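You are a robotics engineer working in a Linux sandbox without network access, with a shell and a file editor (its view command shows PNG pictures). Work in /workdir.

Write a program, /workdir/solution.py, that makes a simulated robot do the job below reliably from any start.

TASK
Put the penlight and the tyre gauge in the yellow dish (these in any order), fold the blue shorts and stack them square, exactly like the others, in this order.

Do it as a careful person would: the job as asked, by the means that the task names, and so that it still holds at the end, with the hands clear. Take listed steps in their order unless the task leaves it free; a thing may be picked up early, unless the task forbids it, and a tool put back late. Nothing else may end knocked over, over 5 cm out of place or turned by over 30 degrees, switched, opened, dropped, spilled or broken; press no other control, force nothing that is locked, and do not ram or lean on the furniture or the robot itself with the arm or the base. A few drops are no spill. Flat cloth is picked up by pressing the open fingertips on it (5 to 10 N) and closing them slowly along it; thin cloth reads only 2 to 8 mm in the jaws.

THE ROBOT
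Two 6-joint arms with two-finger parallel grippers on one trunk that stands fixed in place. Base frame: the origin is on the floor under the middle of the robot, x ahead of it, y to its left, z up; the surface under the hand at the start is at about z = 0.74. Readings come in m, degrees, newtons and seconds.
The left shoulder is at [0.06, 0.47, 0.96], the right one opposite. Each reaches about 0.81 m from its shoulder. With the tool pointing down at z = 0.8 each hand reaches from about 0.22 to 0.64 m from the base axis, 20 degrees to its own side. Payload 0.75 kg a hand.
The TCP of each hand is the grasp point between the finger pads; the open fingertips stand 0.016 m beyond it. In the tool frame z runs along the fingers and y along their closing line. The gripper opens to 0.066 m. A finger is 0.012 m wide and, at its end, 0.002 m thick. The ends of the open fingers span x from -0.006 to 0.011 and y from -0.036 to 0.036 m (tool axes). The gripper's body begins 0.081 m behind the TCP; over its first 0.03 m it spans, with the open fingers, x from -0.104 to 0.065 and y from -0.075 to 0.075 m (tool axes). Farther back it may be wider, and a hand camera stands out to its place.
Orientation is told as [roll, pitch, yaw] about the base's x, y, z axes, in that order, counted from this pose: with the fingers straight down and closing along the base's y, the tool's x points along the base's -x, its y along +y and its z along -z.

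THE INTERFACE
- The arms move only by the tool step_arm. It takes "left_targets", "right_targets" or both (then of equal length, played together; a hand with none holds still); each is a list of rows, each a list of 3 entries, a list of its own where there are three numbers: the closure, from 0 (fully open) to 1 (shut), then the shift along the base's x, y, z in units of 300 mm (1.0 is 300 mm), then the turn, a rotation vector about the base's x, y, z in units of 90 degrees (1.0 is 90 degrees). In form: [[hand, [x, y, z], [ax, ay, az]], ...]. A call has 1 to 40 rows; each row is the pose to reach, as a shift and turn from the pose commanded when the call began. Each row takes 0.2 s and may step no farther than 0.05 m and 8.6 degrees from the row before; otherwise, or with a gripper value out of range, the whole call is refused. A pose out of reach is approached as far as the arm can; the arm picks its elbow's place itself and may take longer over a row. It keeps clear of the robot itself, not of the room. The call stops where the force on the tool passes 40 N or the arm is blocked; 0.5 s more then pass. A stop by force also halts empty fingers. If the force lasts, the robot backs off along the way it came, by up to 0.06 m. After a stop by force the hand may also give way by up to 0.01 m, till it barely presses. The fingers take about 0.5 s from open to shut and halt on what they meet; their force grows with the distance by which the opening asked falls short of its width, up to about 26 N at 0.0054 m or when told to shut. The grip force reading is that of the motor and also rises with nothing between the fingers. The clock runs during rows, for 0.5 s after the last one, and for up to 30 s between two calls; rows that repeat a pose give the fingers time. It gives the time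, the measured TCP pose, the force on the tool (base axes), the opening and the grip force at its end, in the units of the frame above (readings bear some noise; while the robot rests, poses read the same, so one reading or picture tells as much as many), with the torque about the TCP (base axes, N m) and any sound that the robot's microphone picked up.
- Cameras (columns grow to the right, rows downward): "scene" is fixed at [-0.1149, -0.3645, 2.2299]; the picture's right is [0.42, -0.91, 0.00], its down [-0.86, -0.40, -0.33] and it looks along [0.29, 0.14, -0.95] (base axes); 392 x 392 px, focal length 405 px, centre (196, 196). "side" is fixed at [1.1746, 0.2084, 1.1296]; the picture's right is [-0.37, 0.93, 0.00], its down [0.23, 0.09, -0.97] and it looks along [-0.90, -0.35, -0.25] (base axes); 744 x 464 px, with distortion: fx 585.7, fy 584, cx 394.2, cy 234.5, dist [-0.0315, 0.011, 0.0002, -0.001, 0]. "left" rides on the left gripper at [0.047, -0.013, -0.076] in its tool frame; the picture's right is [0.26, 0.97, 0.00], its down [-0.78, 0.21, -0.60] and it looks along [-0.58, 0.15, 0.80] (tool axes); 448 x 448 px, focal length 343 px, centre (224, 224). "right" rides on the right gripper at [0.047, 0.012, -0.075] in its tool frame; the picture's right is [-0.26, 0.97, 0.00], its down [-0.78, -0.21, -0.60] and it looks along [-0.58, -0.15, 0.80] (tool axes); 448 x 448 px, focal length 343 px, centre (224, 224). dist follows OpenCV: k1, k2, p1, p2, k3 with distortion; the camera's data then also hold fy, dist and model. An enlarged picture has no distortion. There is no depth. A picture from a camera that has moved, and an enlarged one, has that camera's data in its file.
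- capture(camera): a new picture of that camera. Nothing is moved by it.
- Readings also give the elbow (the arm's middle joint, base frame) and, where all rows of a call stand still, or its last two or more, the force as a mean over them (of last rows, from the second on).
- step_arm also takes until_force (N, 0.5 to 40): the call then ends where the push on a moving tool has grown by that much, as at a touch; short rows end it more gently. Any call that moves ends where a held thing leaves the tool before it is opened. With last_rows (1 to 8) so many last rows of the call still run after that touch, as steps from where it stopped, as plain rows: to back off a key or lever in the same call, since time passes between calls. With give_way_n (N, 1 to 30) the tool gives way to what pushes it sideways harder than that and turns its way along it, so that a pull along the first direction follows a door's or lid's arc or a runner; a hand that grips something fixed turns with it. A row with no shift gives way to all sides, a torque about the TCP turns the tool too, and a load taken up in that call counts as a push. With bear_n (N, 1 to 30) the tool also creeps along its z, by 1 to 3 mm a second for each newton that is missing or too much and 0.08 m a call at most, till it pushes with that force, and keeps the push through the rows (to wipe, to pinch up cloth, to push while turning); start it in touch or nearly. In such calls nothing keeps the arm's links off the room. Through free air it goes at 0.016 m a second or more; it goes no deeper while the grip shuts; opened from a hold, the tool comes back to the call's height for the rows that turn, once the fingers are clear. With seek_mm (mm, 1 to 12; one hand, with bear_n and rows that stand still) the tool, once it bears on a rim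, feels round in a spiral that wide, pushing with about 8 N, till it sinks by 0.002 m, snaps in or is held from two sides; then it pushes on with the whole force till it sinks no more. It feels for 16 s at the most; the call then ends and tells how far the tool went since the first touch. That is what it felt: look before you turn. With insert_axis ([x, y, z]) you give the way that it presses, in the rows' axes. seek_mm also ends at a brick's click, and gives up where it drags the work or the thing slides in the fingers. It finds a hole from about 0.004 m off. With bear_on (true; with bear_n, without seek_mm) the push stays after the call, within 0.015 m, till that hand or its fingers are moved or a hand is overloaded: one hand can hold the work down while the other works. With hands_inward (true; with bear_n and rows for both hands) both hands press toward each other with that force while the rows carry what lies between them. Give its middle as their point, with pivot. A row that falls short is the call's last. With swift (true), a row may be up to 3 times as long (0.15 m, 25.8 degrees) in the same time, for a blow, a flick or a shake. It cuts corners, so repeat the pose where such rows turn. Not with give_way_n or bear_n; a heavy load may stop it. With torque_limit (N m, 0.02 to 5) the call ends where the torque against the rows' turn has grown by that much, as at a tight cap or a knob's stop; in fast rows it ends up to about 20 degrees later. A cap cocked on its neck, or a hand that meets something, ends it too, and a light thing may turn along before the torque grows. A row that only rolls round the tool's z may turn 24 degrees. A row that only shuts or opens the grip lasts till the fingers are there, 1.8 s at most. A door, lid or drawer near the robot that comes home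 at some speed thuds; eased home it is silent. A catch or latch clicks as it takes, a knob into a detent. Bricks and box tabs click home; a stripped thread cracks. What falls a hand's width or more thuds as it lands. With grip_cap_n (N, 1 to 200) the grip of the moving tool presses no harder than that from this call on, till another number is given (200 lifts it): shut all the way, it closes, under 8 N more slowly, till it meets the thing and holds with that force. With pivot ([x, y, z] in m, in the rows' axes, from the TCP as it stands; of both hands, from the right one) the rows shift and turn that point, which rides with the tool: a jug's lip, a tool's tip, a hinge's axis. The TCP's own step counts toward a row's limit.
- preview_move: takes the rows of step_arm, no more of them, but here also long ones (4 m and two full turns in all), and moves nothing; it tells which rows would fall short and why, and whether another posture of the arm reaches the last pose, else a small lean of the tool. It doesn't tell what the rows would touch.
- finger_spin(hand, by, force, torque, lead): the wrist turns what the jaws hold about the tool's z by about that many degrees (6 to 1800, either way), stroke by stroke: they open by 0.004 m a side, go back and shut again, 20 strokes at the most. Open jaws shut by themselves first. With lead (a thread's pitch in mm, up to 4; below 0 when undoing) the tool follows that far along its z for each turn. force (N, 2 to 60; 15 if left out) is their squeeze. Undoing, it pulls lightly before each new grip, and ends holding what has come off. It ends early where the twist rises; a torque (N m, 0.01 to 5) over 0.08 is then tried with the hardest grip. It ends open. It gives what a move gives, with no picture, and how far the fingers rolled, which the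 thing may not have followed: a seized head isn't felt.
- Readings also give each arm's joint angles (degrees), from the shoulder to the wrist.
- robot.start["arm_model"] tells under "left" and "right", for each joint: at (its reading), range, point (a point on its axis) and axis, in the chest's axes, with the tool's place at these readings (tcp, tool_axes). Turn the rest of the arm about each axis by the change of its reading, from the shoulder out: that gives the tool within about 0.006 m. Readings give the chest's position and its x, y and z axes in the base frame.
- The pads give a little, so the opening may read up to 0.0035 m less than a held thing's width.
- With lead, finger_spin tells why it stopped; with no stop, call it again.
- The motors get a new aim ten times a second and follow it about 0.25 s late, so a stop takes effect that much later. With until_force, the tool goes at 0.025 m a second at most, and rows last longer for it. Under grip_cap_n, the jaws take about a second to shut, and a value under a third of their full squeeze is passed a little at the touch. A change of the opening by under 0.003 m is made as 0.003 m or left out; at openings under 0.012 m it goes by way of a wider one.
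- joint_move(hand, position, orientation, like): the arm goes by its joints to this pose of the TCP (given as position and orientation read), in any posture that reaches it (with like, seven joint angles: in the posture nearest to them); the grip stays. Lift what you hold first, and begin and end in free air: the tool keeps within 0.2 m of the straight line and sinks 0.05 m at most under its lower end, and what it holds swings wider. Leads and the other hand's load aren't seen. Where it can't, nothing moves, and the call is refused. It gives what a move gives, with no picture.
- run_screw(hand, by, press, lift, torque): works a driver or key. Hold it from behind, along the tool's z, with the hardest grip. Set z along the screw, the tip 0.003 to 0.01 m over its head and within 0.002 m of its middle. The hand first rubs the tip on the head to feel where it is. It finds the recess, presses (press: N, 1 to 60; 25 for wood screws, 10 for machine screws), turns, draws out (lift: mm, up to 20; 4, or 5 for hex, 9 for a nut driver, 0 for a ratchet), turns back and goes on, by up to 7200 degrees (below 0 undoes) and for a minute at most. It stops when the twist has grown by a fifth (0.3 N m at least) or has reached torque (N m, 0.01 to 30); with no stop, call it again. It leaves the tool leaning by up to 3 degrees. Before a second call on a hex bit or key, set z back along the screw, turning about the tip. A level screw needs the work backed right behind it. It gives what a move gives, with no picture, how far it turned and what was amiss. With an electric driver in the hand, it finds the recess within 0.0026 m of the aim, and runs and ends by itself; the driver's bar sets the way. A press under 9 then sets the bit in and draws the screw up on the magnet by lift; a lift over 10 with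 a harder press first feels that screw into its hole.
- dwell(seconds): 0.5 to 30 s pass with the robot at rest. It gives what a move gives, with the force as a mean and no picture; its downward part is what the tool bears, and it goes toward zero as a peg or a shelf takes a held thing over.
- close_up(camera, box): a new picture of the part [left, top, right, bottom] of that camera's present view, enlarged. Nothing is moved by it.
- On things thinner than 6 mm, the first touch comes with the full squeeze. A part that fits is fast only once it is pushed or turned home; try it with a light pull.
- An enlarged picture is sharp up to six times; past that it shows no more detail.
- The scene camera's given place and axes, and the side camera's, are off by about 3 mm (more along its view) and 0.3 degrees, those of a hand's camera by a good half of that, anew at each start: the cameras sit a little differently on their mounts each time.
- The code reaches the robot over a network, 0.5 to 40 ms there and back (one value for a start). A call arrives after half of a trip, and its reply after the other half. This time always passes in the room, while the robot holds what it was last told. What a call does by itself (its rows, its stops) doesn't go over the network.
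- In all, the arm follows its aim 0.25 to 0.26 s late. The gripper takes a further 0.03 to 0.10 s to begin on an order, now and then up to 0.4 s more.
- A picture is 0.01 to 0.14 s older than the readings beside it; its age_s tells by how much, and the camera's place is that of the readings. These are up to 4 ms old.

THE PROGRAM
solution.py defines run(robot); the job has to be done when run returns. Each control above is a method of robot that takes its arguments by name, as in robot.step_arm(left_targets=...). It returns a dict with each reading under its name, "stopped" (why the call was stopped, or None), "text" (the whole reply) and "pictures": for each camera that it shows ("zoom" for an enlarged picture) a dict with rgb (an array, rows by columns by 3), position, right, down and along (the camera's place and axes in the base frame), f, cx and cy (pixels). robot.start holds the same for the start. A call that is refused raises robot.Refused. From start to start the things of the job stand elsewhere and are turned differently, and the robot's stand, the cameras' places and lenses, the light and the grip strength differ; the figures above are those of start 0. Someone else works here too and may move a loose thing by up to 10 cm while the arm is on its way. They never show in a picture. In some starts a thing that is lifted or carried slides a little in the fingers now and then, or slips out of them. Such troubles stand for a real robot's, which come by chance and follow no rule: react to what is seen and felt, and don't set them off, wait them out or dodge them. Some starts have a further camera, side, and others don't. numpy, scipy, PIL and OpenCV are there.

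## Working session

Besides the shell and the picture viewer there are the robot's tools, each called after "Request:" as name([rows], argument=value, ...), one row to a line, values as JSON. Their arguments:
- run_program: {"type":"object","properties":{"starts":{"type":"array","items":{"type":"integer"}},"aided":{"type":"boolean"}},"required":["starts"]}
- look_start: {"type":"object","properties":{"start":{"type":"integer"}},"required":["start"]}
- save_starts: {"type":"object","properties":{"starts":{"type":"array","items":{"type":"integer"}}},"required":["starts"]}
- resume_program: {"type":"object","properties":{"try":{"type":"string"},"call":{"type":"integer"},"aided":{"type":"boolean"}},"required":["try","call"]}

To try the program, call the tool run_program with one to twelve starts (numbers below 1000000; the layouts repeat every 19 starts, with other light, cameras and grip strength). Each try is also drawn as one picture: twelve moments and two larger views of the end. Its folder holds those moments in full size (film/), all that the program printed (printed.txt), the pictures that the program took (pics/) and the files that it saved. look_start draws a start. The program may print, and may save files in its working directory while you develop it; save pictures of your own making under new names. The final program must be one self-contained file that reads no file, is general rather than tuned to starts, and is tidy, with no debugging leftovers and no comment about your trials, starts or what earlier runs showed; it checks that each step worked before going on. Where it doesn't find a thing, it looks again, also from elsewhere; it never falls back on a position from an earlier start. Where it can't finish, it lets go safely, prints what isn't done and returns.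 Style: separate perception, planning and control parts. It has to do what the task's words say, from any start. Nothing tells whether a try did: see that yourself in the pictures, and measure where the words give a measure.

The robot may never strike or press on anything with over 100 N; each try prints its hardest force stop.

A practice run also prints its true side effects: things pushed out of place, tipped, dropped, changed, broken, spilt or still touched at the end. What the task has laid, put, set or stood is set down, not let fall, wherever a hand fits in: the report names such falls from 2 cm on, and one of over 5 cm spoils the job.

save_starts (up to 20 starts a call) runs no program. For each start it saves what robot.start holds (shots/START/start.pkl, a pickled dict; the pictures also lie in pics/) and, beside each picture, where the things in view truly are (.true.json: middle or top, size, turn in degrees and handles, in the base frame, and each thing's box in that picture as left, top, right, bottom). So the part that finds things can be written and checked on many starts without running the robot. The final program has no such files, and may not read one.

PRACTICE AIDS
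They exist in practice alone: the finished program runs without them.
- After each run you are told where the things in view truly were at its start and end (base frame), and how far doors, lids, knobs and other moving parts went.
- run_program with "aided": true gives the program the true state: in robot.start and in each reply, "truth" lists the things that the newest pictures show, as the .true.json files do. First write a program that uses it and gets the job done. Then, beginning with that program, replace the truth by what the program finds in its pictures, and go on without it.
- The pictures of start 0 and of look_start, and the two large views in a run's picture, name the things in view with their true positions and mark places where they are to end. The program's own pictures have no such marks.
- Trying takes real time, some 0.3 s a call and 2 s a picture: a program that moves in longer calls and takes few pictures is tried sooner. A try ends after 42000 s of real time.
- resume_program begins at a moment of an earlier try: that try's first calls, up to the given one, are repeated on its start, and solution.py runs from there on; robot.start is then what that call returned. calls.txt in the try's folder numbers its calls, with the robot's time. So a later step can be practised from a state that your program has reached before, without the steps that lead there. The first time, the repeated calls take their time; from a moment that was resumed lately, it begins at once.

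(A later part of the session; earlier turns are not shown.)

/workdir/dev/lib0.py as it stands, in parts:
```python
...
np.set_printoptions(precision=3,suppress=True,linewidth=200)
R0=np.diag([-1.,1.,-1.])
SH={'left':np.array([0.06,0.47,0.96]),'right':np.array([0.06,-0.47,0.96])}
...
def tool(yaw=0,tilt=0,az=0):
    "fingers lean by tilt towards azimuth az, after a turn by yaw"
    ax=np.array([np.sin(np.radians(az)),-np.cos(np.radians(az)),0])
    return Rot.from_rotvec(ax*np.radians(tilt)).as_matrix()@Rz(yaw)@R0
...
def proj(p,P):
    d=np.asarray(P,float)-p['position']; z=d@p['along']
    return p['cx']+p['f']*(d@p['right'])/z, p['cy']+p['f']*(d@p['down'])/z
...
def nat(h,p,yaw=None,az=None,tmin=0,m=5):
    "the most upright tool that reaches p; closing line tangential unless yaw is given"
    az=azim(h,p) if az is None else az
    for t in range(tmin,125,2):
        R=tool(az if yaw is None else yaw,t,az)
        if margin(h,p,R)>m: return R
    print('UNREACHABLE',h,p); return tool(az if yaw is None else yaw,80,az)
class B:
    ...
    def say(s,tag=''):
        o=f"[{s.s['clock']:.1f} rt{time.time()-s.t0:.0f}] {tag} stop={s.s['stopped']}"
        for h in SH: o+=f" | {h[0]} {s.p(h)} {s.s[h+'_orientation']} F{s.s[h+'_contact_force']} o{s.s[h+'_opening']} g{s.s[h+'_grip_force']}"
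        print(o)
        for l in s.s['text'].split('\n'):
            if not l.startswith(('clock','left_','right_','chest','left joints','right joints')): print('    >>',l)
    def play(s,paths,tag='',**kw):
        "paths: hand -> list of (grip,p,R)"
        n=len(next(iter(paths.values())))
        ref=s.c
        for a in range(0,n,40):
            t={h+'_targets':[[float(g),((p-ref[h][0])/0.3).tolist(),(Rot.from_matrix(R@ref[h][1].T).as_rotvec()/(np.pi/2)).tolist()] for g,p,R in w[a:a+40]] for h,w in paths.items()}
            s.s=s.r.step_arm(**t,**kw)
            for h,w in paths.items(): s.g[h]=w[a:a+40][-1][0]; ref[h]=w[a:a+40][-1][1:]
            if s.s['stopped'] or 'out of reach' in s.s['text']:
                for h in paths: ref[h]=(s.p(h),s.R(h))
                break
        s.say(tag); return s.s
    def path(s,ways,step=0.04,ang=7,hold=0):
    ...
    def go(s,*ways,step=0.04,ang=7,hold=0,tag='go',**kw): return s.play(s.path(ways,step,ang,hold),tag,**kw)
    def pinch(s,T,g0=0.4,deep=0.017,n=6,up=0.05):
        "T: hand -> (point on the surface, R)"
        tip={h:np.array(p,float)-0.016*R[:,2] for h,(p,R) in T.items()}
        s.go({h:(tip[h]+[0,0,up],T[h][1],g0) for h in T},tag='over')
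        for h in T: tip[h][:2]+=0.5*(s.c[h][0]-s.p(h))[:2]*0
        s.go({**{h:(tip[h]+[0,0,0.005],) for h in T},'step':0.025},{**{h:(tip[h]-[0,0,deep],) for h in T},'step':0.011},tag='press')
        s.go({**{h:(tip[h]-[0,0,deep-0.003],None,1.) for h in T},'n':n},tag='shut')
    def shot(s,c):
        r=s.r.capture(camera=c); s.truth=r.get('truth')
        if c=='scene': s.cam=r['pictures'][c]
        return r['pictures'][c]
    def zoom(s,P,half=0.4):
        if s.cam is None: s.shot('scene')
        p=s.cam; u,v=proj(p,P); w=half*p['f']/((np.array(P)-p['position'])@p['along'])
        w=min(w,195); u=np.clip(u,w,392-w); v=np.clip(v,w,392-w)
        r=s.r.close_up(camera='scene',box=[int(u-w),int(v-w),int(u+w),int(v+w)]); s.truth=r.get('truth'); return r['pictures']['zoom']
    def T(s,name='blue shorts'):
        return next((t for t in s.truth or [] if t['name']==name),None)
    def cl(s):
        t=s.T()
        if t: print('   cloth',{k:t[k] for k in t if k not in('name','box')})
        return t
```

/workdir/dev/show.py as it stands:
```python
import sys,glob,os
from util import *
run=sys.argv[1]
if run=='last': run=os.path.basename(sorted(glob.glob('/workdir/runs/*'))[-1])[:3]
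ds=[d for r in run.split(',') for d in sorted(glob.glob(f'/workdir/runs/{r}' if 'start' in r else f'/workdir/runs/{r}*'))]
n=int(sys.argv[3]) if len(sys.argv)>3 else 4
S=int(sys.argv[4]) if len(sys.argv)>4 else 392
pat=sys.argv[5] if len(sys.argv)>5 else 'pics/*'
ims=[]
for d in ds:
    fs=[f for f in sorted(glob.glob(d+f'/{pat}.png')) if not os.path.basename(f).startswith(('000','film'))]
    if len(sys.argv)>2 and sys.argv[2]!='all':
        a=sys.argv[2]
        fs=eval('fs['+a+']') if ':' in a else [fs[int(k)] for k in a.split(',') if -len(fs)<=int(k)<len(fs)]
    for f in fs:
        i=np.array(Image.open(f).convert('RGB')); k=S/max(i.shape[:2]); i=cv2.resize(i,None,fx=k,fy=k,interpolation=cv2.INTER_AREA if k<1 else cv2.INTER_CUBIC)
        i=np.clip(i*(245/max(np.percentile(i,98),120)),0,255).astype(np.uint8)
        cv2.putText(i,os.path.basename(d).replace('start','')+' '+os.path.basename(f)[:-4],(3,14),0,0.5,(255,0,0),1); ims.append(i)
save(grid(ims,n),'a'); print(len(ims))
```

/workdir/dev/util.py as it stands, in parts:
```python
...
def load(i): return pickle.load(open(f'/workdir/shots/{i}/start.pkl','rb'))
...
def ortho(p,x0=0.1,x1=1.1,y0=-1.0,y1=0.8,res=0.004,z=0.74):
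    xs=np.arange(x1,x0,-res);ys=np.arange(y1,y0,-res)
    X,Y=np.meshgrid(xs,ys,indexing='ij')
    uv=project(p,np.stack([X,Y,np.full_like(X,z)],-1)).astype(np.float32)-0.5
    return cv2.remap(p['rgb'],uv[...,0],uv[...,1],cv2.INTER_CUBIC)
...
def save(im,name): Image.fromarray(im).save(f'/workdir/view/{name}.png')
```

View /workdir/view/a.png

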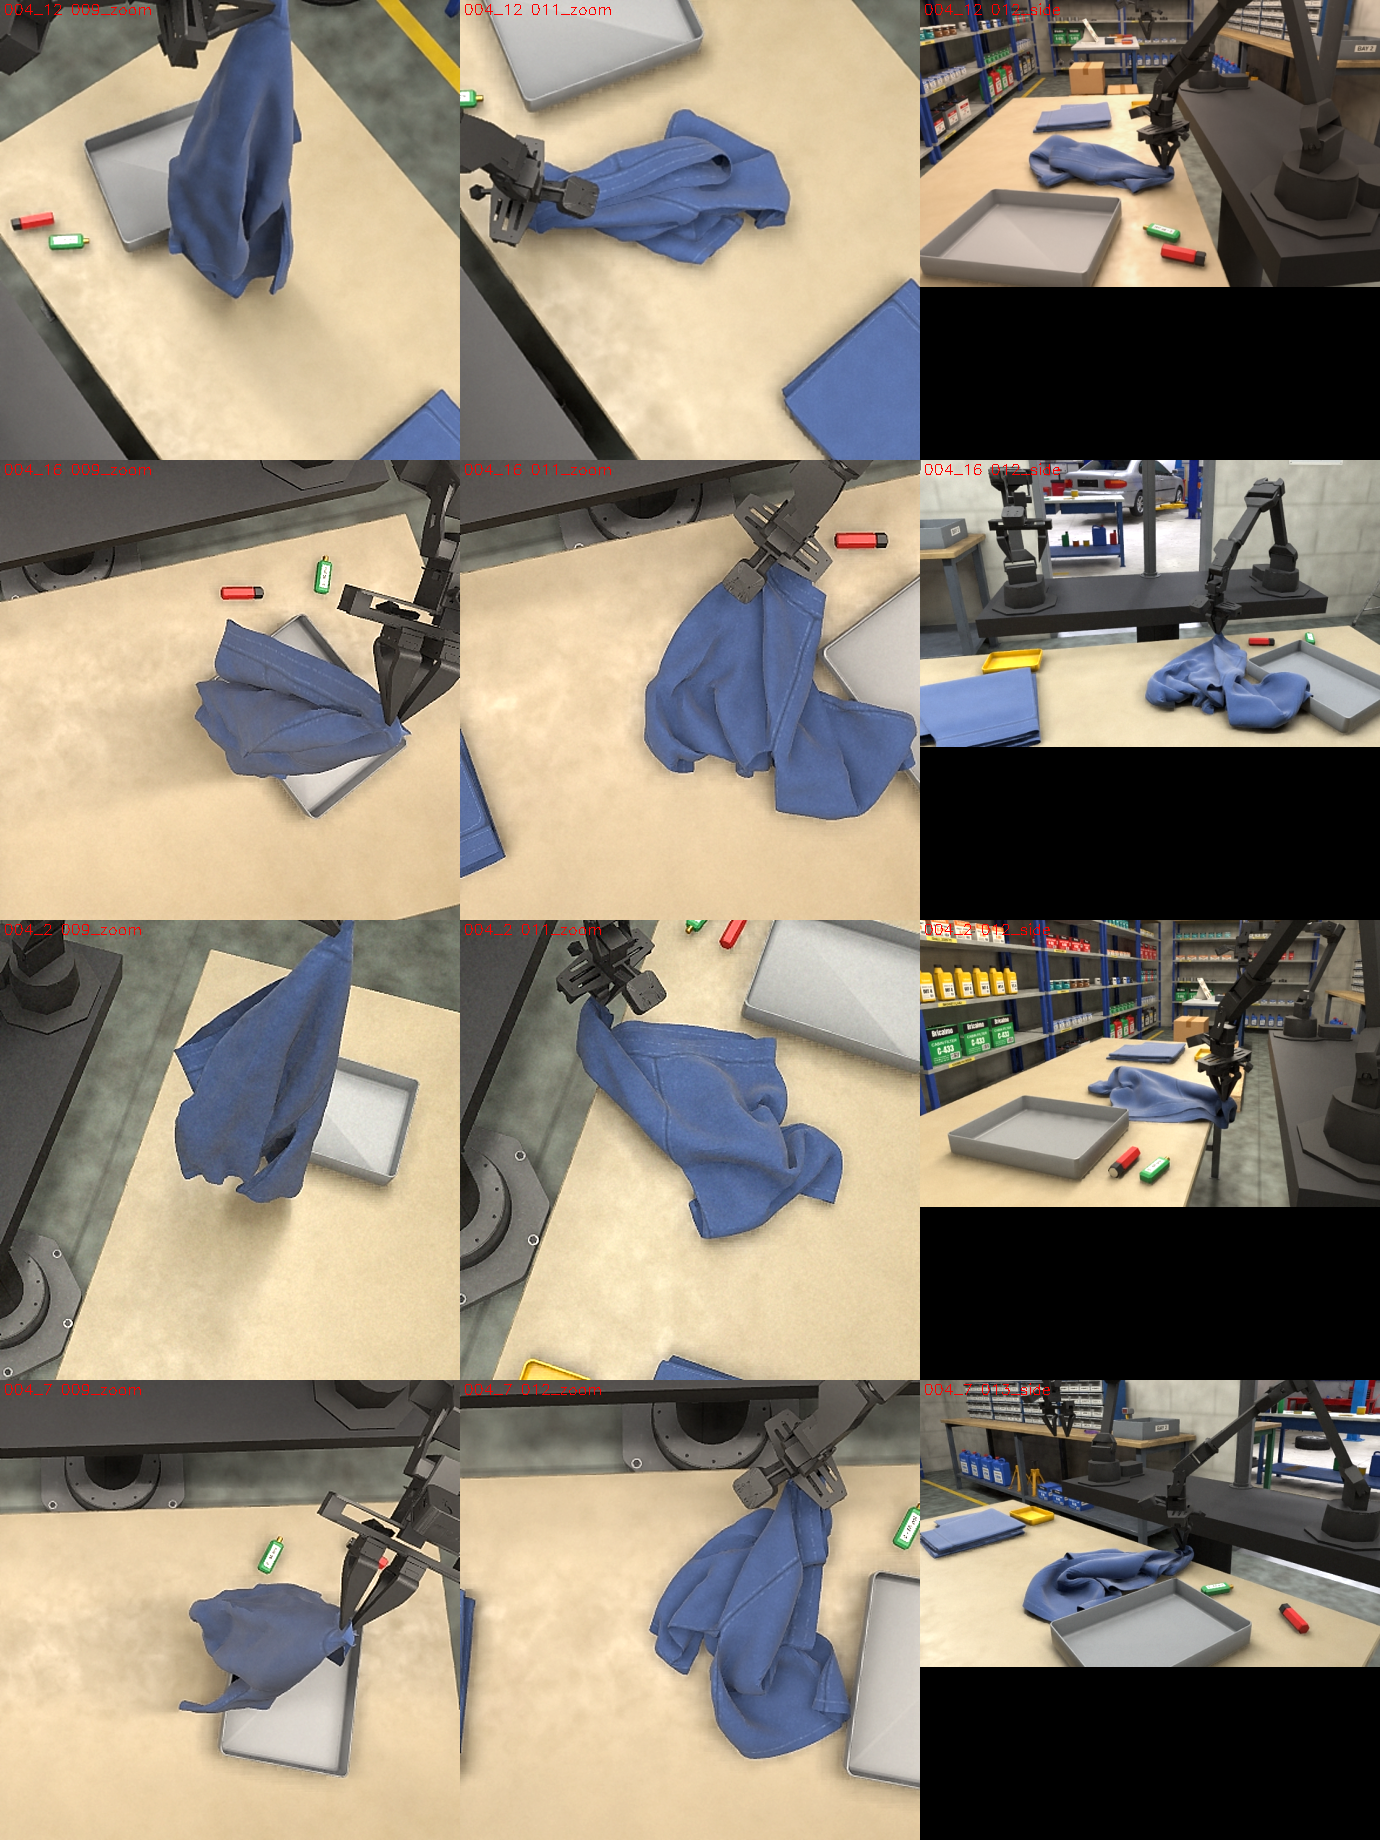

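```bash
cd /workdir/dev; python3 - <<'E'
s=open('lib0.py').read()
s=s.replace("R0=np.diag","LOG=open('log.txt','w',buffering=1)\ndef log(*a): print(*a,file=LOG)\nR0=np.diag",1)
a=s.index("    def say");b=s.index("    def play")
s=s[:a]+'''    def say(s,tag='',hs=SH):
        o=f"[{s.s['clock']:.1f} rt{time.time()-s.t0:.0f}] {tag}"
        for h in hs: o+=f" | {h[0]} {s.p(h)} e{np.round((s.p(h)-s.c[h][0])*1000).astype(int)} F{np.round(s.s[h+'_contact_force']).astype(int)} o{s.s[h+'_opening']} g{s.s[h+'_grip_force']}"
        log(o)
        for l in s.s['text'].split('\\n'):
            if not l.startswith(('clock','left_','right_','chest','left joints','right joints')): log('    >>',l[:130])
'''+s[b:]
s=s.replace("s.say(tag); return s.s","s.say(tag,list(paths)); return s.s")
s=s.replace("if t: print('   cloth',{k:t[k] for k in t if k not in('name','box')})","if t: log('   cloth',t['own_corners'],'neck',t['neck'],'open',t['lies_open'],'top',t['top_z'])")
s=s.replace("print('UNREACHABLE'","log('UNREACHABLE'")
s=s.replace("deep=0.017","deep=0.009")
s=s.replace("""'n':n},tag='shut')
""","""'n':n},tag='shut')
        if s.s['stopped']: s.go({h:(None,None,1.) for h in T},tag='reshut')
""")
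s=s.replace("s.go({**{h:(tip[h]-[0,0,deep-0.003],None,1.) for h in T}","s.go({**{h:(tip[h]-[0,0,deep-0.002],None,1.) for h in T}")
s+='''    def mv(s,*ways,**kw):
        "ways: dict hand -> point; the tool takes its natural lean"
        return s.go(*[{h:((p,nat(h,p)) if h in SH else p) for h,p in w.items()} for w in ways],**kw)
    def tiles(s,P,half=0.36,n=2):
        if s.cam is None: s.shot('scene')
        p=s.cam; u,v=proj(p,P); w=half*p['f']/((np.array(P)-p['position'])@p['along'])
        w=min(w,195); u=np.clip(u,w,392-w); v=np.clip(v,w,392-w); e=int(2*w/n)
        for i in range(n):
            for j in range(n):
                a,c=int(u-w)+j*e,int(v-w)+i*e
                s.truth=s.r.close_up(camera='scene',box=[a,c,a+e,c+e]).get('truth')
'''
open('lib0.py','w').write(s)
E
cat > e3.py <<'E'
def run(robot):
    b=B(robot)
    b.go({'left':([0.25,0.13,0.80],None),'right':([0.42,-0.15,0.95],tool(45))})
    b.zoom([0.45,0.05,0.75],0.3); t=b.cl()
    oc=np.array(t['own_corners']); C=oc[2].copy()
    v=oc[3]-C; v[2]=0; C+=0.012*v/np.linalg.norm(v); C[2]=0.748
    b.pinch({'right':(C,nat('right',C+[0,0,0.015]))})
    b.mv({'left':[0.33,0.17,0.95],'right':[0.48,-0.08,0.95]},{'left':[0.45,0.2,1.3],'right':[0.45,-0.16,1.3]},hold=2)
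    b.shot('side'); b.shot('scene'); b.cl()
    b.mv({'left':[0.5,0.21,1.27],'right':[0.5,-0.17,1.27]},hold=2)
    b.shot('side'); b.cl()
    b.mv({'left':[0.55,0.21,1.15],'right':[0.55,-0.17,1.15]},{'left':[0.3,0.21,0.82],'right':[0.3,-0.17,0.82]},{'left':[0.26,0.21,0.79],'right':[0.26,-0.17,0.79]})
    b.shot('side'); b.zoom([0.5,0.0,0.75],0.4); b.cl()
E
cat lib0.py e3.py > ../solution.py
```

```text
(no output)
```

Request:
resume_program(try="004_start12", call=10, aided=true)

```text
start 12: the program ran to its end; ended at 42 s after 14 calls; force stops 0; side effects: work shorts is still touched; picture: runs/005_start12/film.png
truly, at the start (base frame, m): penlight middle [0.296, 0.483, 0.751], turned 156.0 degrees; yellow dish inside top [0.32, -0.47, 0.744], turned -90.0 degrees; tyre gauge middle [0.33, 0.408, 0.749], turned -32.0 degrees; blue shorts middle [0.556, 0.4, 0.777], its own corners (two of the hem, then the upper outer ends) [[0.535, 0.359, 0.745], [0.663, 0.337, 0.745], [0.686, 0.439, 0.75], [0.548, 0.498, 0.746]], the middle of its top edge [0.634, 0.402, 0.745], 18% lying open; grey laundry tray middle [0.577, 0.402, 0.762], turned -14.0 degrees
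truly, at the end (base frame, m): penlight middle [0.296, 0.483, 0.751], turned 156.0 degrees; yellow dish inside top [0.32, -0.47, 0.744], turned -90.0 degrees; tyre gauge middle [0.33, 0.408, 0.749], turned -32.0 degrees; blue shorts middle [0.336, -0.05, 0.761], its own corners (two of the hem, then the upper outer ends) [[0.474, -0.073, 0.741], [0.483, -0.216, 0.742], [0.47, -0.008, 0.748], [0.261, 0.196, 0.781]], the middle of its top edge [0.355, 0.07, 0.757], 35% lying open; yellow dish middle [0.32, -0.47, 0.752], turned -90.0 degrees; grey laundry tray middle [0.578, 0.402, 0.762], turned -14.0 degrees; folded blue shorts middle [0.597, -0.401, 0.764], turned -83.0 degrees; folded blue shorts middle [0.59, -0.399, 0.748], turned -86.0 degrees
```

```bash
cd /workdir/dev; cat $(ls -d ../runs/*|tail -1)/log.txt; python3 show.py last all 4 460
```

```text
[19.8 rt16] go | l [0.25  0.131 0.806] e[0 1 6] F[0 3 0] o0.0039 g32.9 | r [ 0.414 -0.151  0.949] e[-6 -1 -1] F[-4 -4 -2] o0.0661 g0.1
   cloth [[0.47, 0.057, 0.741], [0.597, 0.12, 0.741], [0.561, 0.068, 0.802], [0.248, 0.127, 0.786]] neck [0.415, 0.106, 0.779] open 0.27 top 0.823
UNREACHABLE right [0.549 0.07  0.763]
[22.3 rt35] over | r [ 0.491 -0.02   0.853] e[0 0 0] F[-2 -1  1] o0.0479 g0.0
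    >> right hand out of reach, approached as far as the arm can: row 8 (row 8: the arm can't take that pose from this posture; short by 
[24.9 rt58] press | r [0.542 0.066 0.761] e[ 3  7 20] F[-5 -5 12] o0.0392 g0.4
[31.9 rt128] shut | r [0.539 0.068 0.761] e[ 1 10 17] F[ 0  3 10] o0.0053 g6.3
[36.2 rt155] go | l [0.451 0.193 1.302] e[ 1 -7  2] F[-4  2 -7] o0.0039 g33.3 | r [ 0.461 -0.146  1.28 ] e[ 11  14 -20] F[ 0  1 -4] o0.0028 g32.7
   cloth [[0.432, -0.048, 0.923], [0.532, -0.171, 1.016], [0.532, 0.011, 1.023], [0.46, 0.185, 1.288]] neck [0.506, 0.09, 1.147] open 0.18 top 1.308
[37.6 rt162] go | l [0.498 0.201 1.275] e[-2 -9  5] F[ 0 -3  2] o0.0039 g33.5 | r [ 0.5   -0.161  1.27 ] e[0 9 0] F[-1  2 -1] o0.0028 g33.6
   cloth [[0.46, -0.064, 0.919], [0.55, -0.191, 1.002], [0.539, 0.002, 1.007], [0.507, 0.193, 1.261]] neck [0.541, 0.086, 1.126] open 0.19 top 1.281
[41.6 rt184] go | l [0.263 0.2   0.802] e[  3 -10  12] F[ 2 -6  1] o0.0039 g33.5 | r [ 0.263 -0.161  0.801] e[ 3  9 11] F[1 6 0] o0.0028 g32.7
   cloth [[0.474, -0.073, 0.741], [0.483, -0.216, 0.742], [0.47, -0.008, 0.748], [0.261, 0.196, 0.781]] neck [0.355, 0.07, 0.757] open 0.35 top 0.813
8
```

View /workdir/view/a.png

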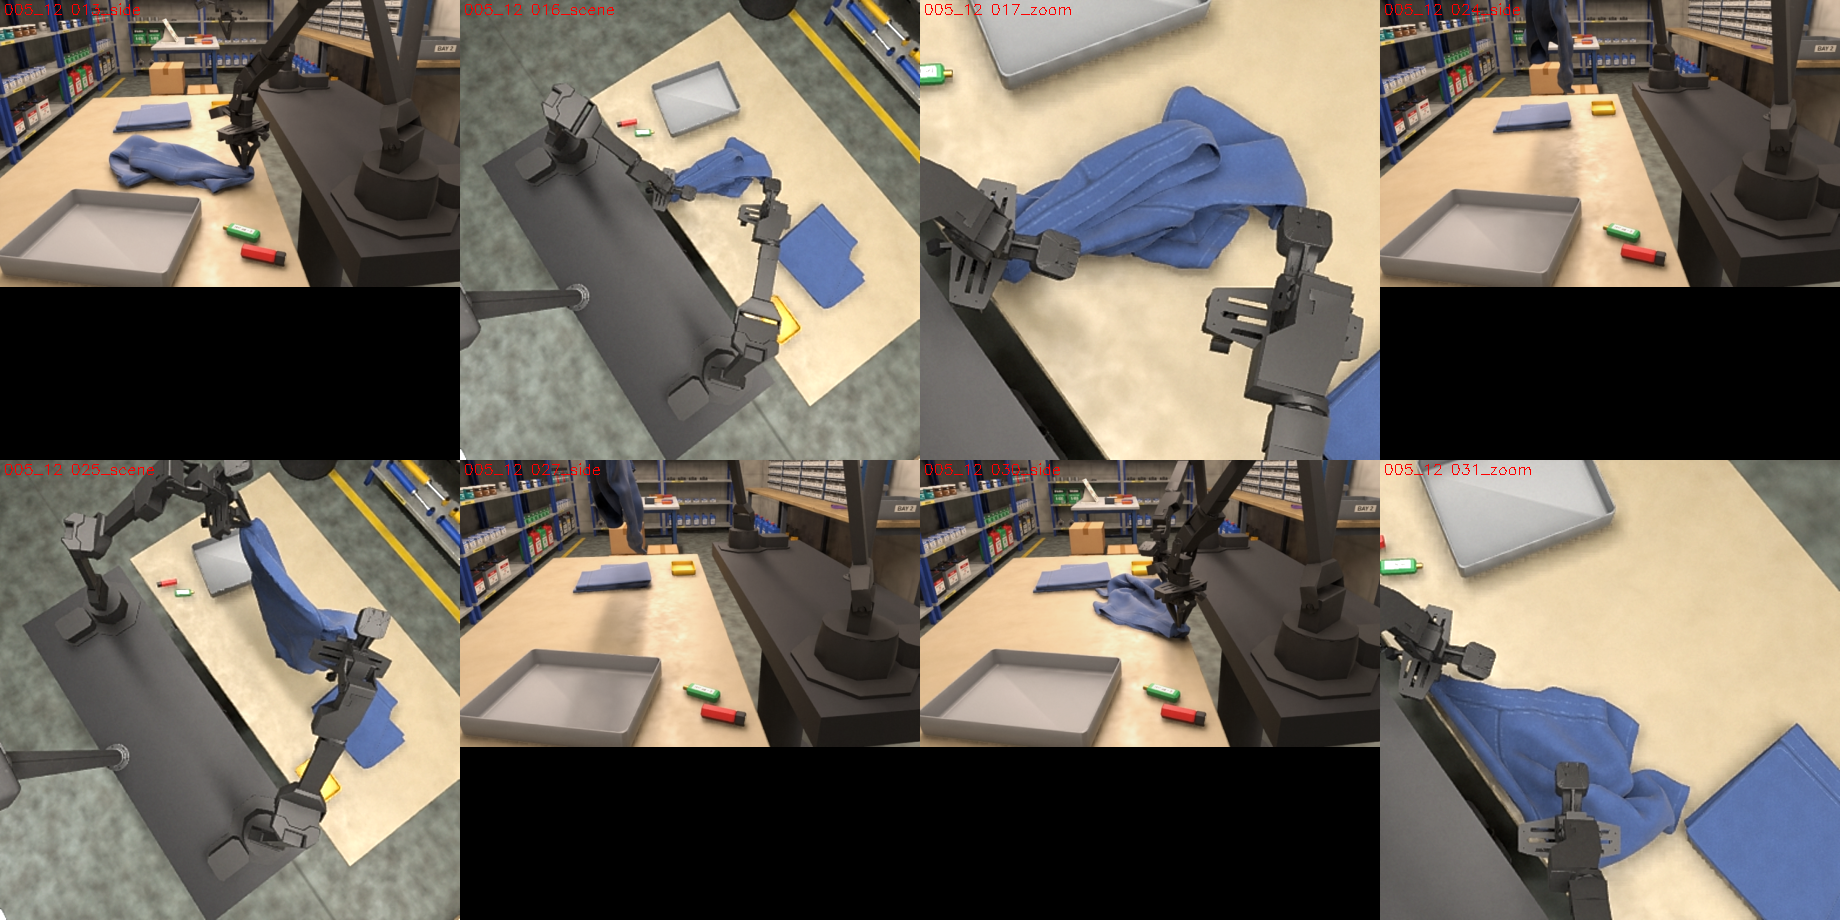

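```bash
cd /workdir/dev; python3 - <<'E'
s=open('lib0.py').read()
a=s.index("        s.go({**{h:(tip[h]-[0,0,deep-0.002]");b=s.index("        if s.s['stopped']: s.go({h:(None,None,1.)")
s=s[:a]+'''        s.play({h:[(min(1.,g0+(1-g0)*(k+1)/n),tip[h]-[0,0,deep]+0.0015*(k%2==0)*np.array([0,0,1.]),T[h][1]) for k in range(n)] for h in T},tag='shut')
'''+s[b:]
s=s.replace("    print('UNREACH","    log('UNREACH").replace("return tool(az if yaw is None else yaw,80,az)","return tool(az if yaw is None else yaw,50 if p[2]<0.85 else 80,az)")
open('lib0.py','w').write(s)
E
cat > e3.py <<'E'
def run(robot):
    b=B(robot)
    b.go({'right':(None,None,0.3)},{'right':(b.p('right')+[0,0,0.08],None)})
    b.shot('scene'); t=b.cl()
    oc=np.array(t['own_corners']); C=oc[2].copy()
    C+=[-0.012,0.0,0]; C[2]=0.744
    b.pinch({'right':(C,nat('right',C+[0,0,0.015]))})
    b.shot('right')
    b.mv({'left':[0.33,0.17,0.95],'right':[0.44,-0.1,0.95]},{'left':[0.45,0.19,1.3],'right':[0.45,-0.17,1.3]},hold=2)
    b.shot('scene'); b.cl()
    b.mv({'left':[0.52,0.205,1.25],'right':[0.52,-0.185,1.25]},hold=2)
    b.shot('side'); b.cl()
    b.mv({'left':[0.55,0.205,1.15],'right':[0.55,-0.185,1.15]},{'left':[0.34,0.205,0.85],'right':[0.34,-0.185,0.85]},{'left':[0.27,0.205,0.775],'right':[0.27,-0.185,0.775]})
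    b.shot('side'); b.zoom([0.5,0.0,0.75],0.4); b.cl()
E
cat lib0.py e3.py > ../solution.py; tail -3 ../runs/005_start12/calls.txt
```

```text
22 41.6 s step_arm
23 41.6 s capture
24 41.7 s close_up
```

Request:
resume_program(try="005_start12", call=24, aided=true)

```text
start 12: the program ran to its end; ended at 58 s after 13 calls; force stops 0; side effects: work shorts is still touched; picture: runs/006_start12/film.png
truly, at the start (base frame, m): penlight middle [0.296, 0.483, 0.751], turned 156.0 degrees; yellow dish inside top [0.32, -0.47, 0.744], turned -90.0 degrees; tyre gauge middle [0.33, 0.408, 0.749], turned -32.0 degrees; blue shorts middle [0.556, 0.4, 0.777], its own corners (two of the hem, then the upper outer ends) [[0.535, 0.359, 0.745], [0.663, 0.337, 0.745], [0.686, 0.439, 0.75], [0.548, 0.498, 0.746]], the middle of its top edge [0.634, 0.402, 0.745], 18% lying open; grey laundry tray middle [0.577, 0.402, 0.762], turned -14.0 degrees
truly, at the end (base frame, m): penlight middle [0.296, 0.483, 0.751], turned 156.0 degrees; yellow dish inside top [0.32, -0.47, 0.744], turned -90.0 degrees; tyre gauge middle [0.33, 0.408, 0.749], turned -32.0 degrees; blue shorts middle [0.351, -0.064, 0.757], its own corners (two of the hem, then the upper outer ends) [[0.334, -0.185, 0.767], [0.538, -0.238, 0.741], [0.284, -0.147, 0.782], [0.269, 0.171, 0.768]], the middle of its top edge [0.267, -0.009, 0.77], 34% lying open; yellow dish middle [0.32, -0.47, 0.752], turned -90.0 degrees; grey laundry tray middle [0.578, 0.402, 0.762], turned -14.0 degrees; folded blue shorts middle [0.597, -0.401, 0.764], turned -83.0 degrees; folded blue shorts middle [0.59, -0.399, 0.748], turned -86.0 degrees
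```

```bash
cd /workdir/dev; cat $(ls -d ../runs/*|tail -1)/log.txt; python3 show.py last all 3 500
```

```text
[43.1 rt7] go | r [ 0.257 -0.172  0.864] e[ -6 -10 -17] F[ 0 -1 -2] o0.0468 g0.1
   cloth [[0.474, -0.069, 0.741], [0.483, -0.216, 0.742], [0.473, -0.003, 0.748], [0.259, 0.199, 0.779]] neck [0.358, 0.082, 0.754] open 0.38 top 0.805
[45.0 rt15] over | r [ 0.454 -0.015  0.799] e[ -6 -10 -10] F[-5 -5  0] o0.0395 g0.0
[46.5 rt23] press | r [ 0.459 -0.01   0.759] e[-1 -5  8] F[-5 -6 13] o0.0395 g0.1
[48.2 rt36] shut | r [ 0.458 -0.005  0.759] e[-1  0  9] F[-6 -5 15] o0.0076 g13.5
[52.4 rt65] go | l [0.44  0.179 1.286] e[-10 -11 -14] F[-5 -8 -8] o0.0039 g33.3 | r [ 0.445 -0.155  1.282] e[ -5  15 -18] F[-4  8 -6] o0.0042 g32.7
   cloth [[0.506, -0.178, 1.232], [0.475, -0.221, 0.834], [0.463, -0.146, 1.286], [0.448, 0.17, 1.272]] neck [0.476, -0.003, 1.237] open 0.17 top 1.295
[54.0 rt75] go | l [0.504 0.18  1.235] e[-16 -25 -15] F[ -6 -13  -6] o0.0039 g33.5 | r [ 0.505 -0.158  1.236] e[-15  27 -14] F[-6 12 -7] o0.0042 g33.6
   cloth [[0.564, -0.184, 1.185], [0.544, -0.232, 0.791], [0.524, -0.15, 1.24], [0.512, 0.172, 1.219]] neck [0.535, -0.004, 1.19] open 0.17 top 1.249
[57.8 rt107] go | l [0.272 0.178 0.789] e[  2 -27  14] F[  3 -35   1] o0.0039 g33.5 | r [ 0.27  -0.157  0.79 ] e[ 0 28 15] F[ 3 35  0] o0.0042 g32.7
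   cloth [[0.334, -0.185, 0.767], [0.538, -0.238, 0.741], [0.284, -0.147, 0.782], [0.269, 0.171, 0.768]] neck [0.267, -0.009, 0.77] open 0.34 top 0.796
7
```

View /workdir/view/a.png

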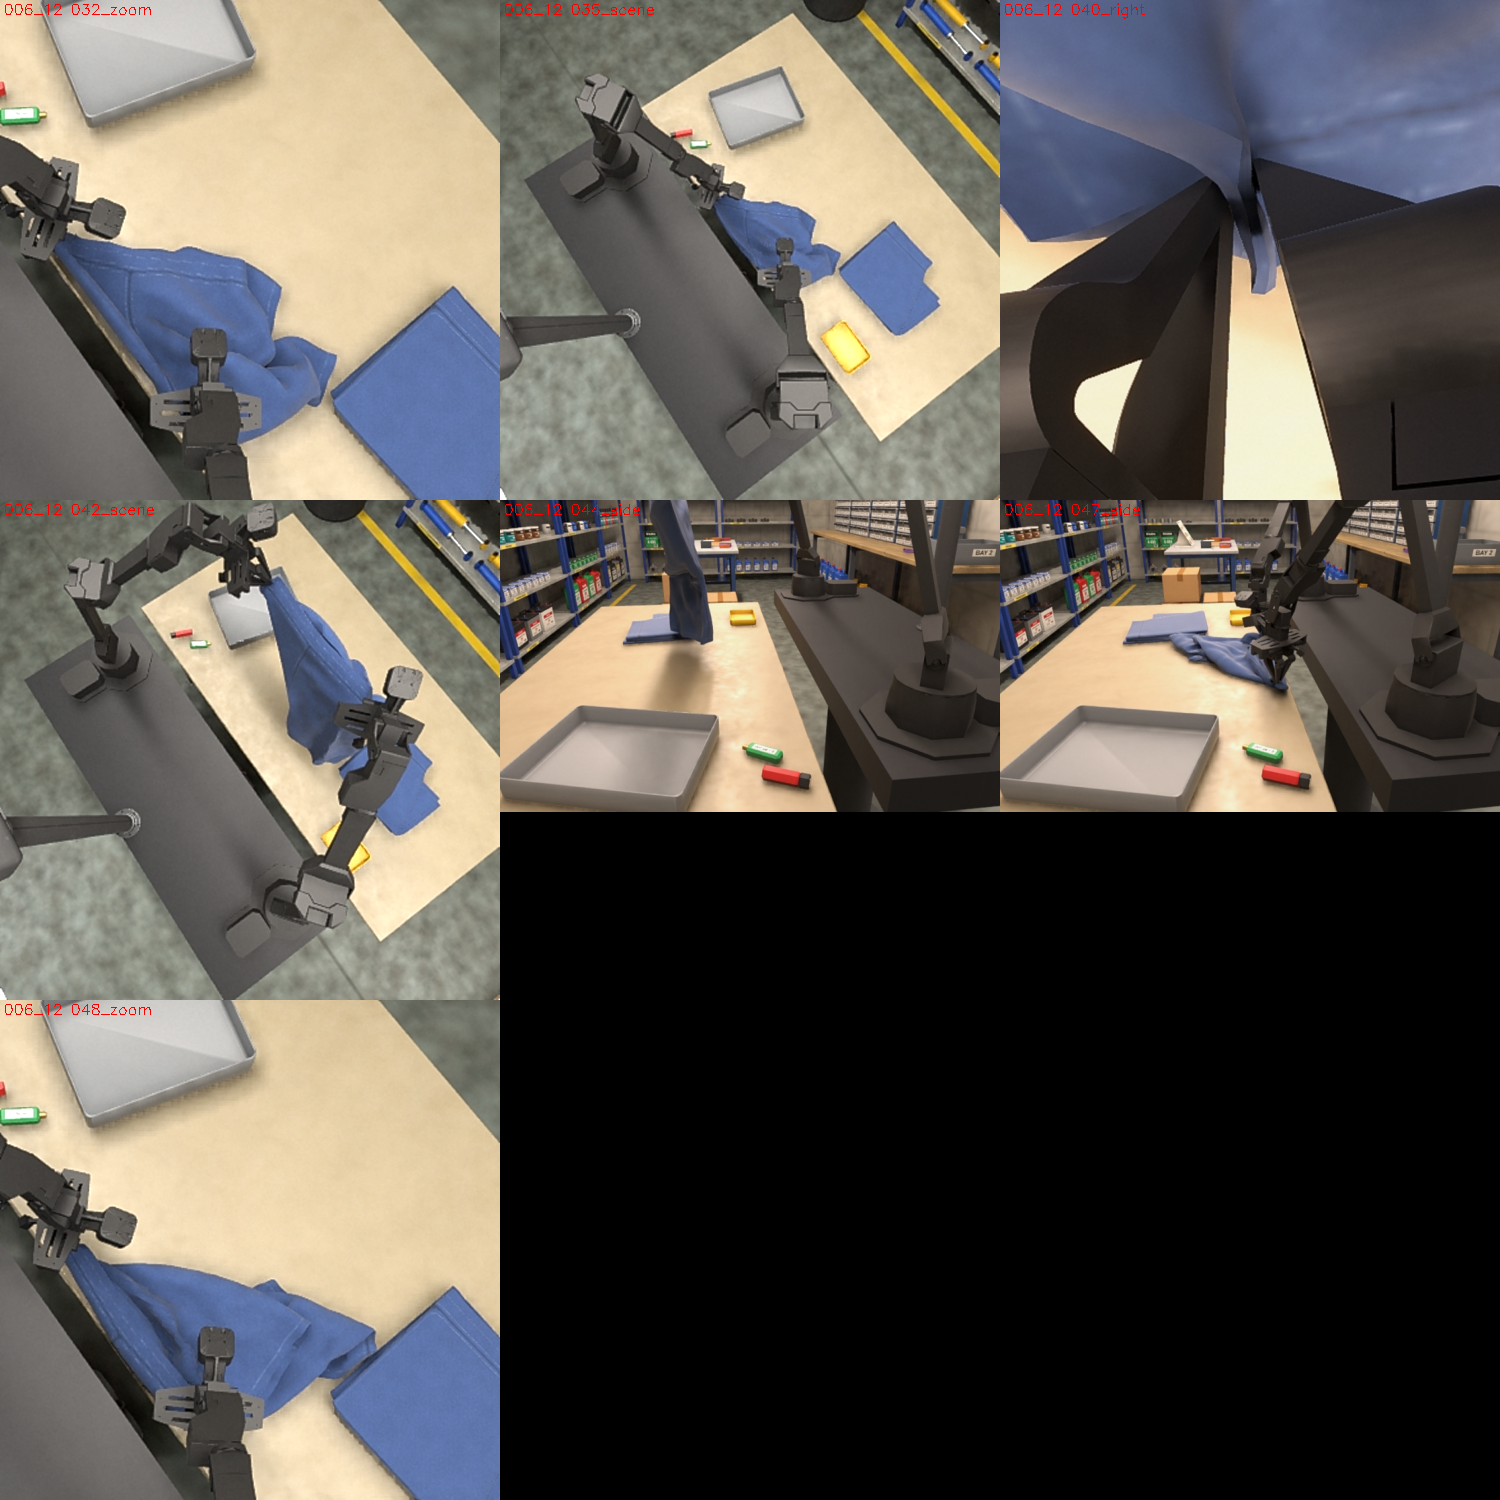

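```bash
cd /workdir/dev; cat >> util.py <<'E'
def pic(path):
    p=json.load(open(path[:-4]+'.json')); p={k:(np.array(v) if isinstance(v,list) else v) for k,v in p.items()}
    p['rgb']=np.array(Image.open(path).convert('RGB')); return p
def back(p,uv,z):
    uv=np.asarray(uv,float); d=p['along']+((uv[...,0:1]-p['cx'])/p['f'])*p['right']+((uv[...,1:2]-p['cy'])/p['f'])*p['down']
    return p['position']+d*((z-p['position'][2])/d[...,2:3])
E
python3 -c "
from util import *
np.set_printoptions(precision=3,suppress=True)
p=pic('../runs/002_start1/pics/005_zoom.png'); k=392/700
a=np.radians(-2);R=np.array([[np.cos(a),-np.sin(a)],[np.sin(a),np.cos(a)]])
for n,uv,z in (('foldR',(220,116),.768),('foldL',(652,188),.768),('waistL',(558,665),.772),('waistR',(222,597),.772),('wbR',(236,525),.772),('side',(220,467),.772),('side2',(208,300),.772),('hemO',(94,443),.763),('hem2',(222,467),.763),('legside',(150,290),.763)):
    q=back(p,np.array(uv)*k,z); print(n,(q[:2]-[0.534,-0.274])@R)
im=ortho(p,0.34,0.74,-0.48,-0.08,0.0005,0.77); im=np.clip((im.astype(float)-30)*2,0,255).astype(np.uint8); save(im,'a')
"
```

```text
foldR [-0.13  -0.111]
foldL [-0.129  0.156]
waistL [0.139 0.166]
waistR [ 0.135 -0.025]
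wbR [ 0.097 -0.029]
side [ 0.068 -0.047]
side2 [-0.022 -0.083]
hemO [ 0.067 -0.126]
hem2 [ 0.068 -0.05 ]
legside [-0.023 -0.122]
```

View /workdir/view/a.png

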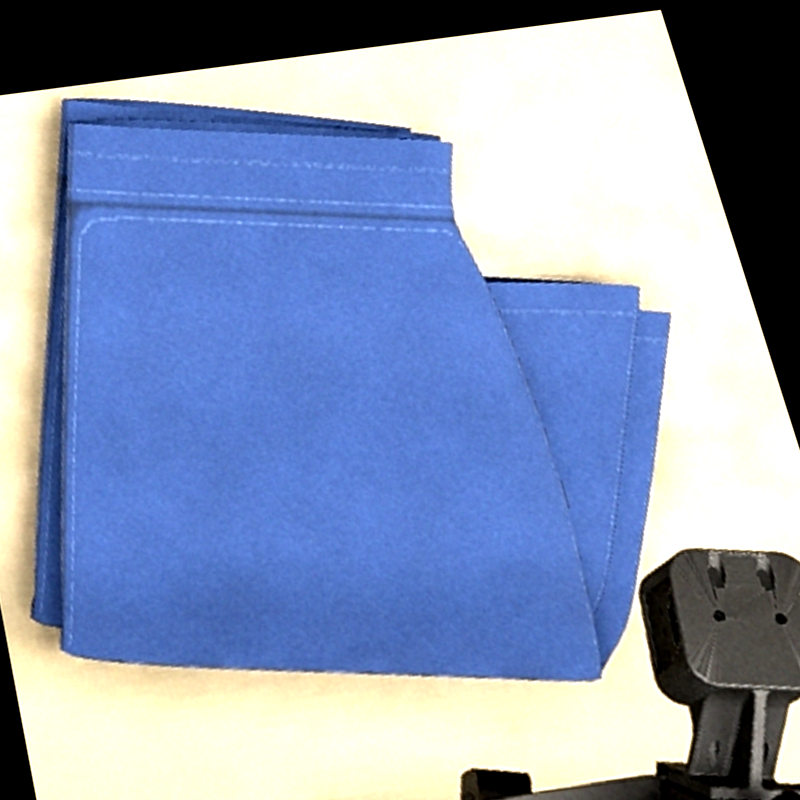

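```bash
cd /workdir/dev; cat >> lib0.py <<'E'
    def corner(s,i,inset=0.012):
        t=s.T(); p=np.array(t['own_corners'][i]); v=np.array(t['centre'])-p; v[2]=0
        q=p+inset*v/np.linalg.norm(v); q[2]=0.744; return q
    def take(s,T,**kw):
        s.mv({h:np.array(p)+[0,0,0.12] for h,p in T.items()},step=0.048,ang=8)
        s.pinch({h:(p,nat(h,p+np.array([0,0,0.012]),m=2)) for h,p in T.items()},**kw)
    def drop(s,*hs):
        s.go({h:(None,None,0.3) for h in hs},{**{h:(s.c[h][0]+[0,0,0.002],) for h in hs}},{h:(s.c[h][0]+[0,0,0.09],) for h in hs},tag='drop')
    def taut(s,most=0.12,F=6):
        "move the hands apart till the cloth pulls"
        for k in range(int(most/0.03)):
            u=s.p('left')-s.p('right'); u/=np.linalg.norm(u)
            f=(np.array(s.s['right_contact_force'])-s.s['left_contact_force'])@u/2
            log('   span',round(np.linalg.norm(s.p('left')-s.p('right')),3),'pull',round(f,1))
            if f>F: break
            s.go({'left':(s.c['left'][0]+0.015*u,),'right':(s.c['right'][0]-0.015*u,)},tag='taut')
        return np.linalg.norm(s.p('left')-s.p('right'))
E
cat > e4.py <<'E'
def run(robot):
    b=B(robot); t=b.cl(); K=dict(step=0.048,ang=8)
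    dish=b.T('yellow dish inside')['top']; xe=dish[0]-0.085
    D=b.corner(3); D[2]=0.747
    yc=float(np.clip((D[1]-0.09+dish[1]+0.1)/2,-0.1,0.08))
    b.go({'left':([D[0],D[1],0.9],tool(0),0.4),'right':([0.3,-0.35,1.0],tool(25))})
    b.pinch({'left':(D,nat('left',D+[0,0,0.02]))})
    b.mv({'left':[D[0],D[1]-0.03,1.1]},{'left':[0.5,0.25,1.4]},{'left':[0.45,0.02,1.38]},hold=3,**K); 
    b.zoom([0.45,0.05,0.9],0.4); b.cl()
    b.mv({'left':[0.44,0.04,1.27]},{'left':[0.42,0.3,1.03]},**K)
    b.zoom([0.45,0.1,0.75],0.4); b.cl()
    b.take({'right':b.corner(1)})
    b.mv({'left':[0.48,yc+0.29,1.2],'right':[0.48,yc-0.29,1.2]},**K)
    w=b.taut()/2; b.shot('side'); b.cl()
    b.mv({'left':[0.56,yc+w,1.15],'right':[0.56,yc-w,1.15]},{'left':[0.3,yc+w,0.9],'right':[0.3,yc-w,0.9]},{'left':[0.25,yc+w,0.86],'right':[0.25,yc-w,0.86]},**K)
    b.zoom([0.45,yc,0.75],0.42); b.cl()
    b.drop('left'); b.shot('scene')
    b.take({'left':b.corner(0)})
    b.mv({'left':[0.48,yc+0.28,1.2],'right':[0.48,yc-0.28,1.2]},**K)
    w=b.taut(0.18)/2; b.shot('side'); b.cl()
    b.mv({'left':[0.56,yc+w,1.1],'right':[0.56,yc-w,1.1]},{'left':[0.3,yc+w,0.86],'right':[0.3,yc-w,0.86]},{'left':[0.25,yc+w,0.84],'right':[0.25,yc-w,0.84]},**K)
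    b.zoom([0.45,yc,0.75],0.42); b.cl()
    b.drop('left','right'); b.shot('scene')
    c=sorted([b.corner(2),b.corner(3)],key=lambda p:p[1])
    b.take({'left':c[1],'right':c[0]})
    b.mv({'left':[0.45,yc+0.15,1.28],'right':[0.45,yc-0.15,1.28]},**K)
    w=b.taut()/2; b.shot('side'); b.cl()
    x1=max(xe+0.03,0.28)
    b.mv({'left':[0.58,yc+w,1.22],'right':[0.58,yc-w,1.22]},{'left':[0.6,yc+w,1.12],'right':[0.6,yc-w,1.12]},{'left':[x1+0.05,yc+w,0.83],'right':[x1+0.05,yc-w,0.83]},{'left':[x1,yc+w,0.77],'right':[x1,yc-w,0.77]},**K)
    b.drop('left','right')
    b.mv({'left':[0.25,0.45,1.05],'right':[0.25,-0.45,1.05]},**K)
    b.zoom([0.5,yc,0.75],0.38); b.cl()
E
cat lib0.py e4.py > ../solution.py
```

```text
(no output)
```

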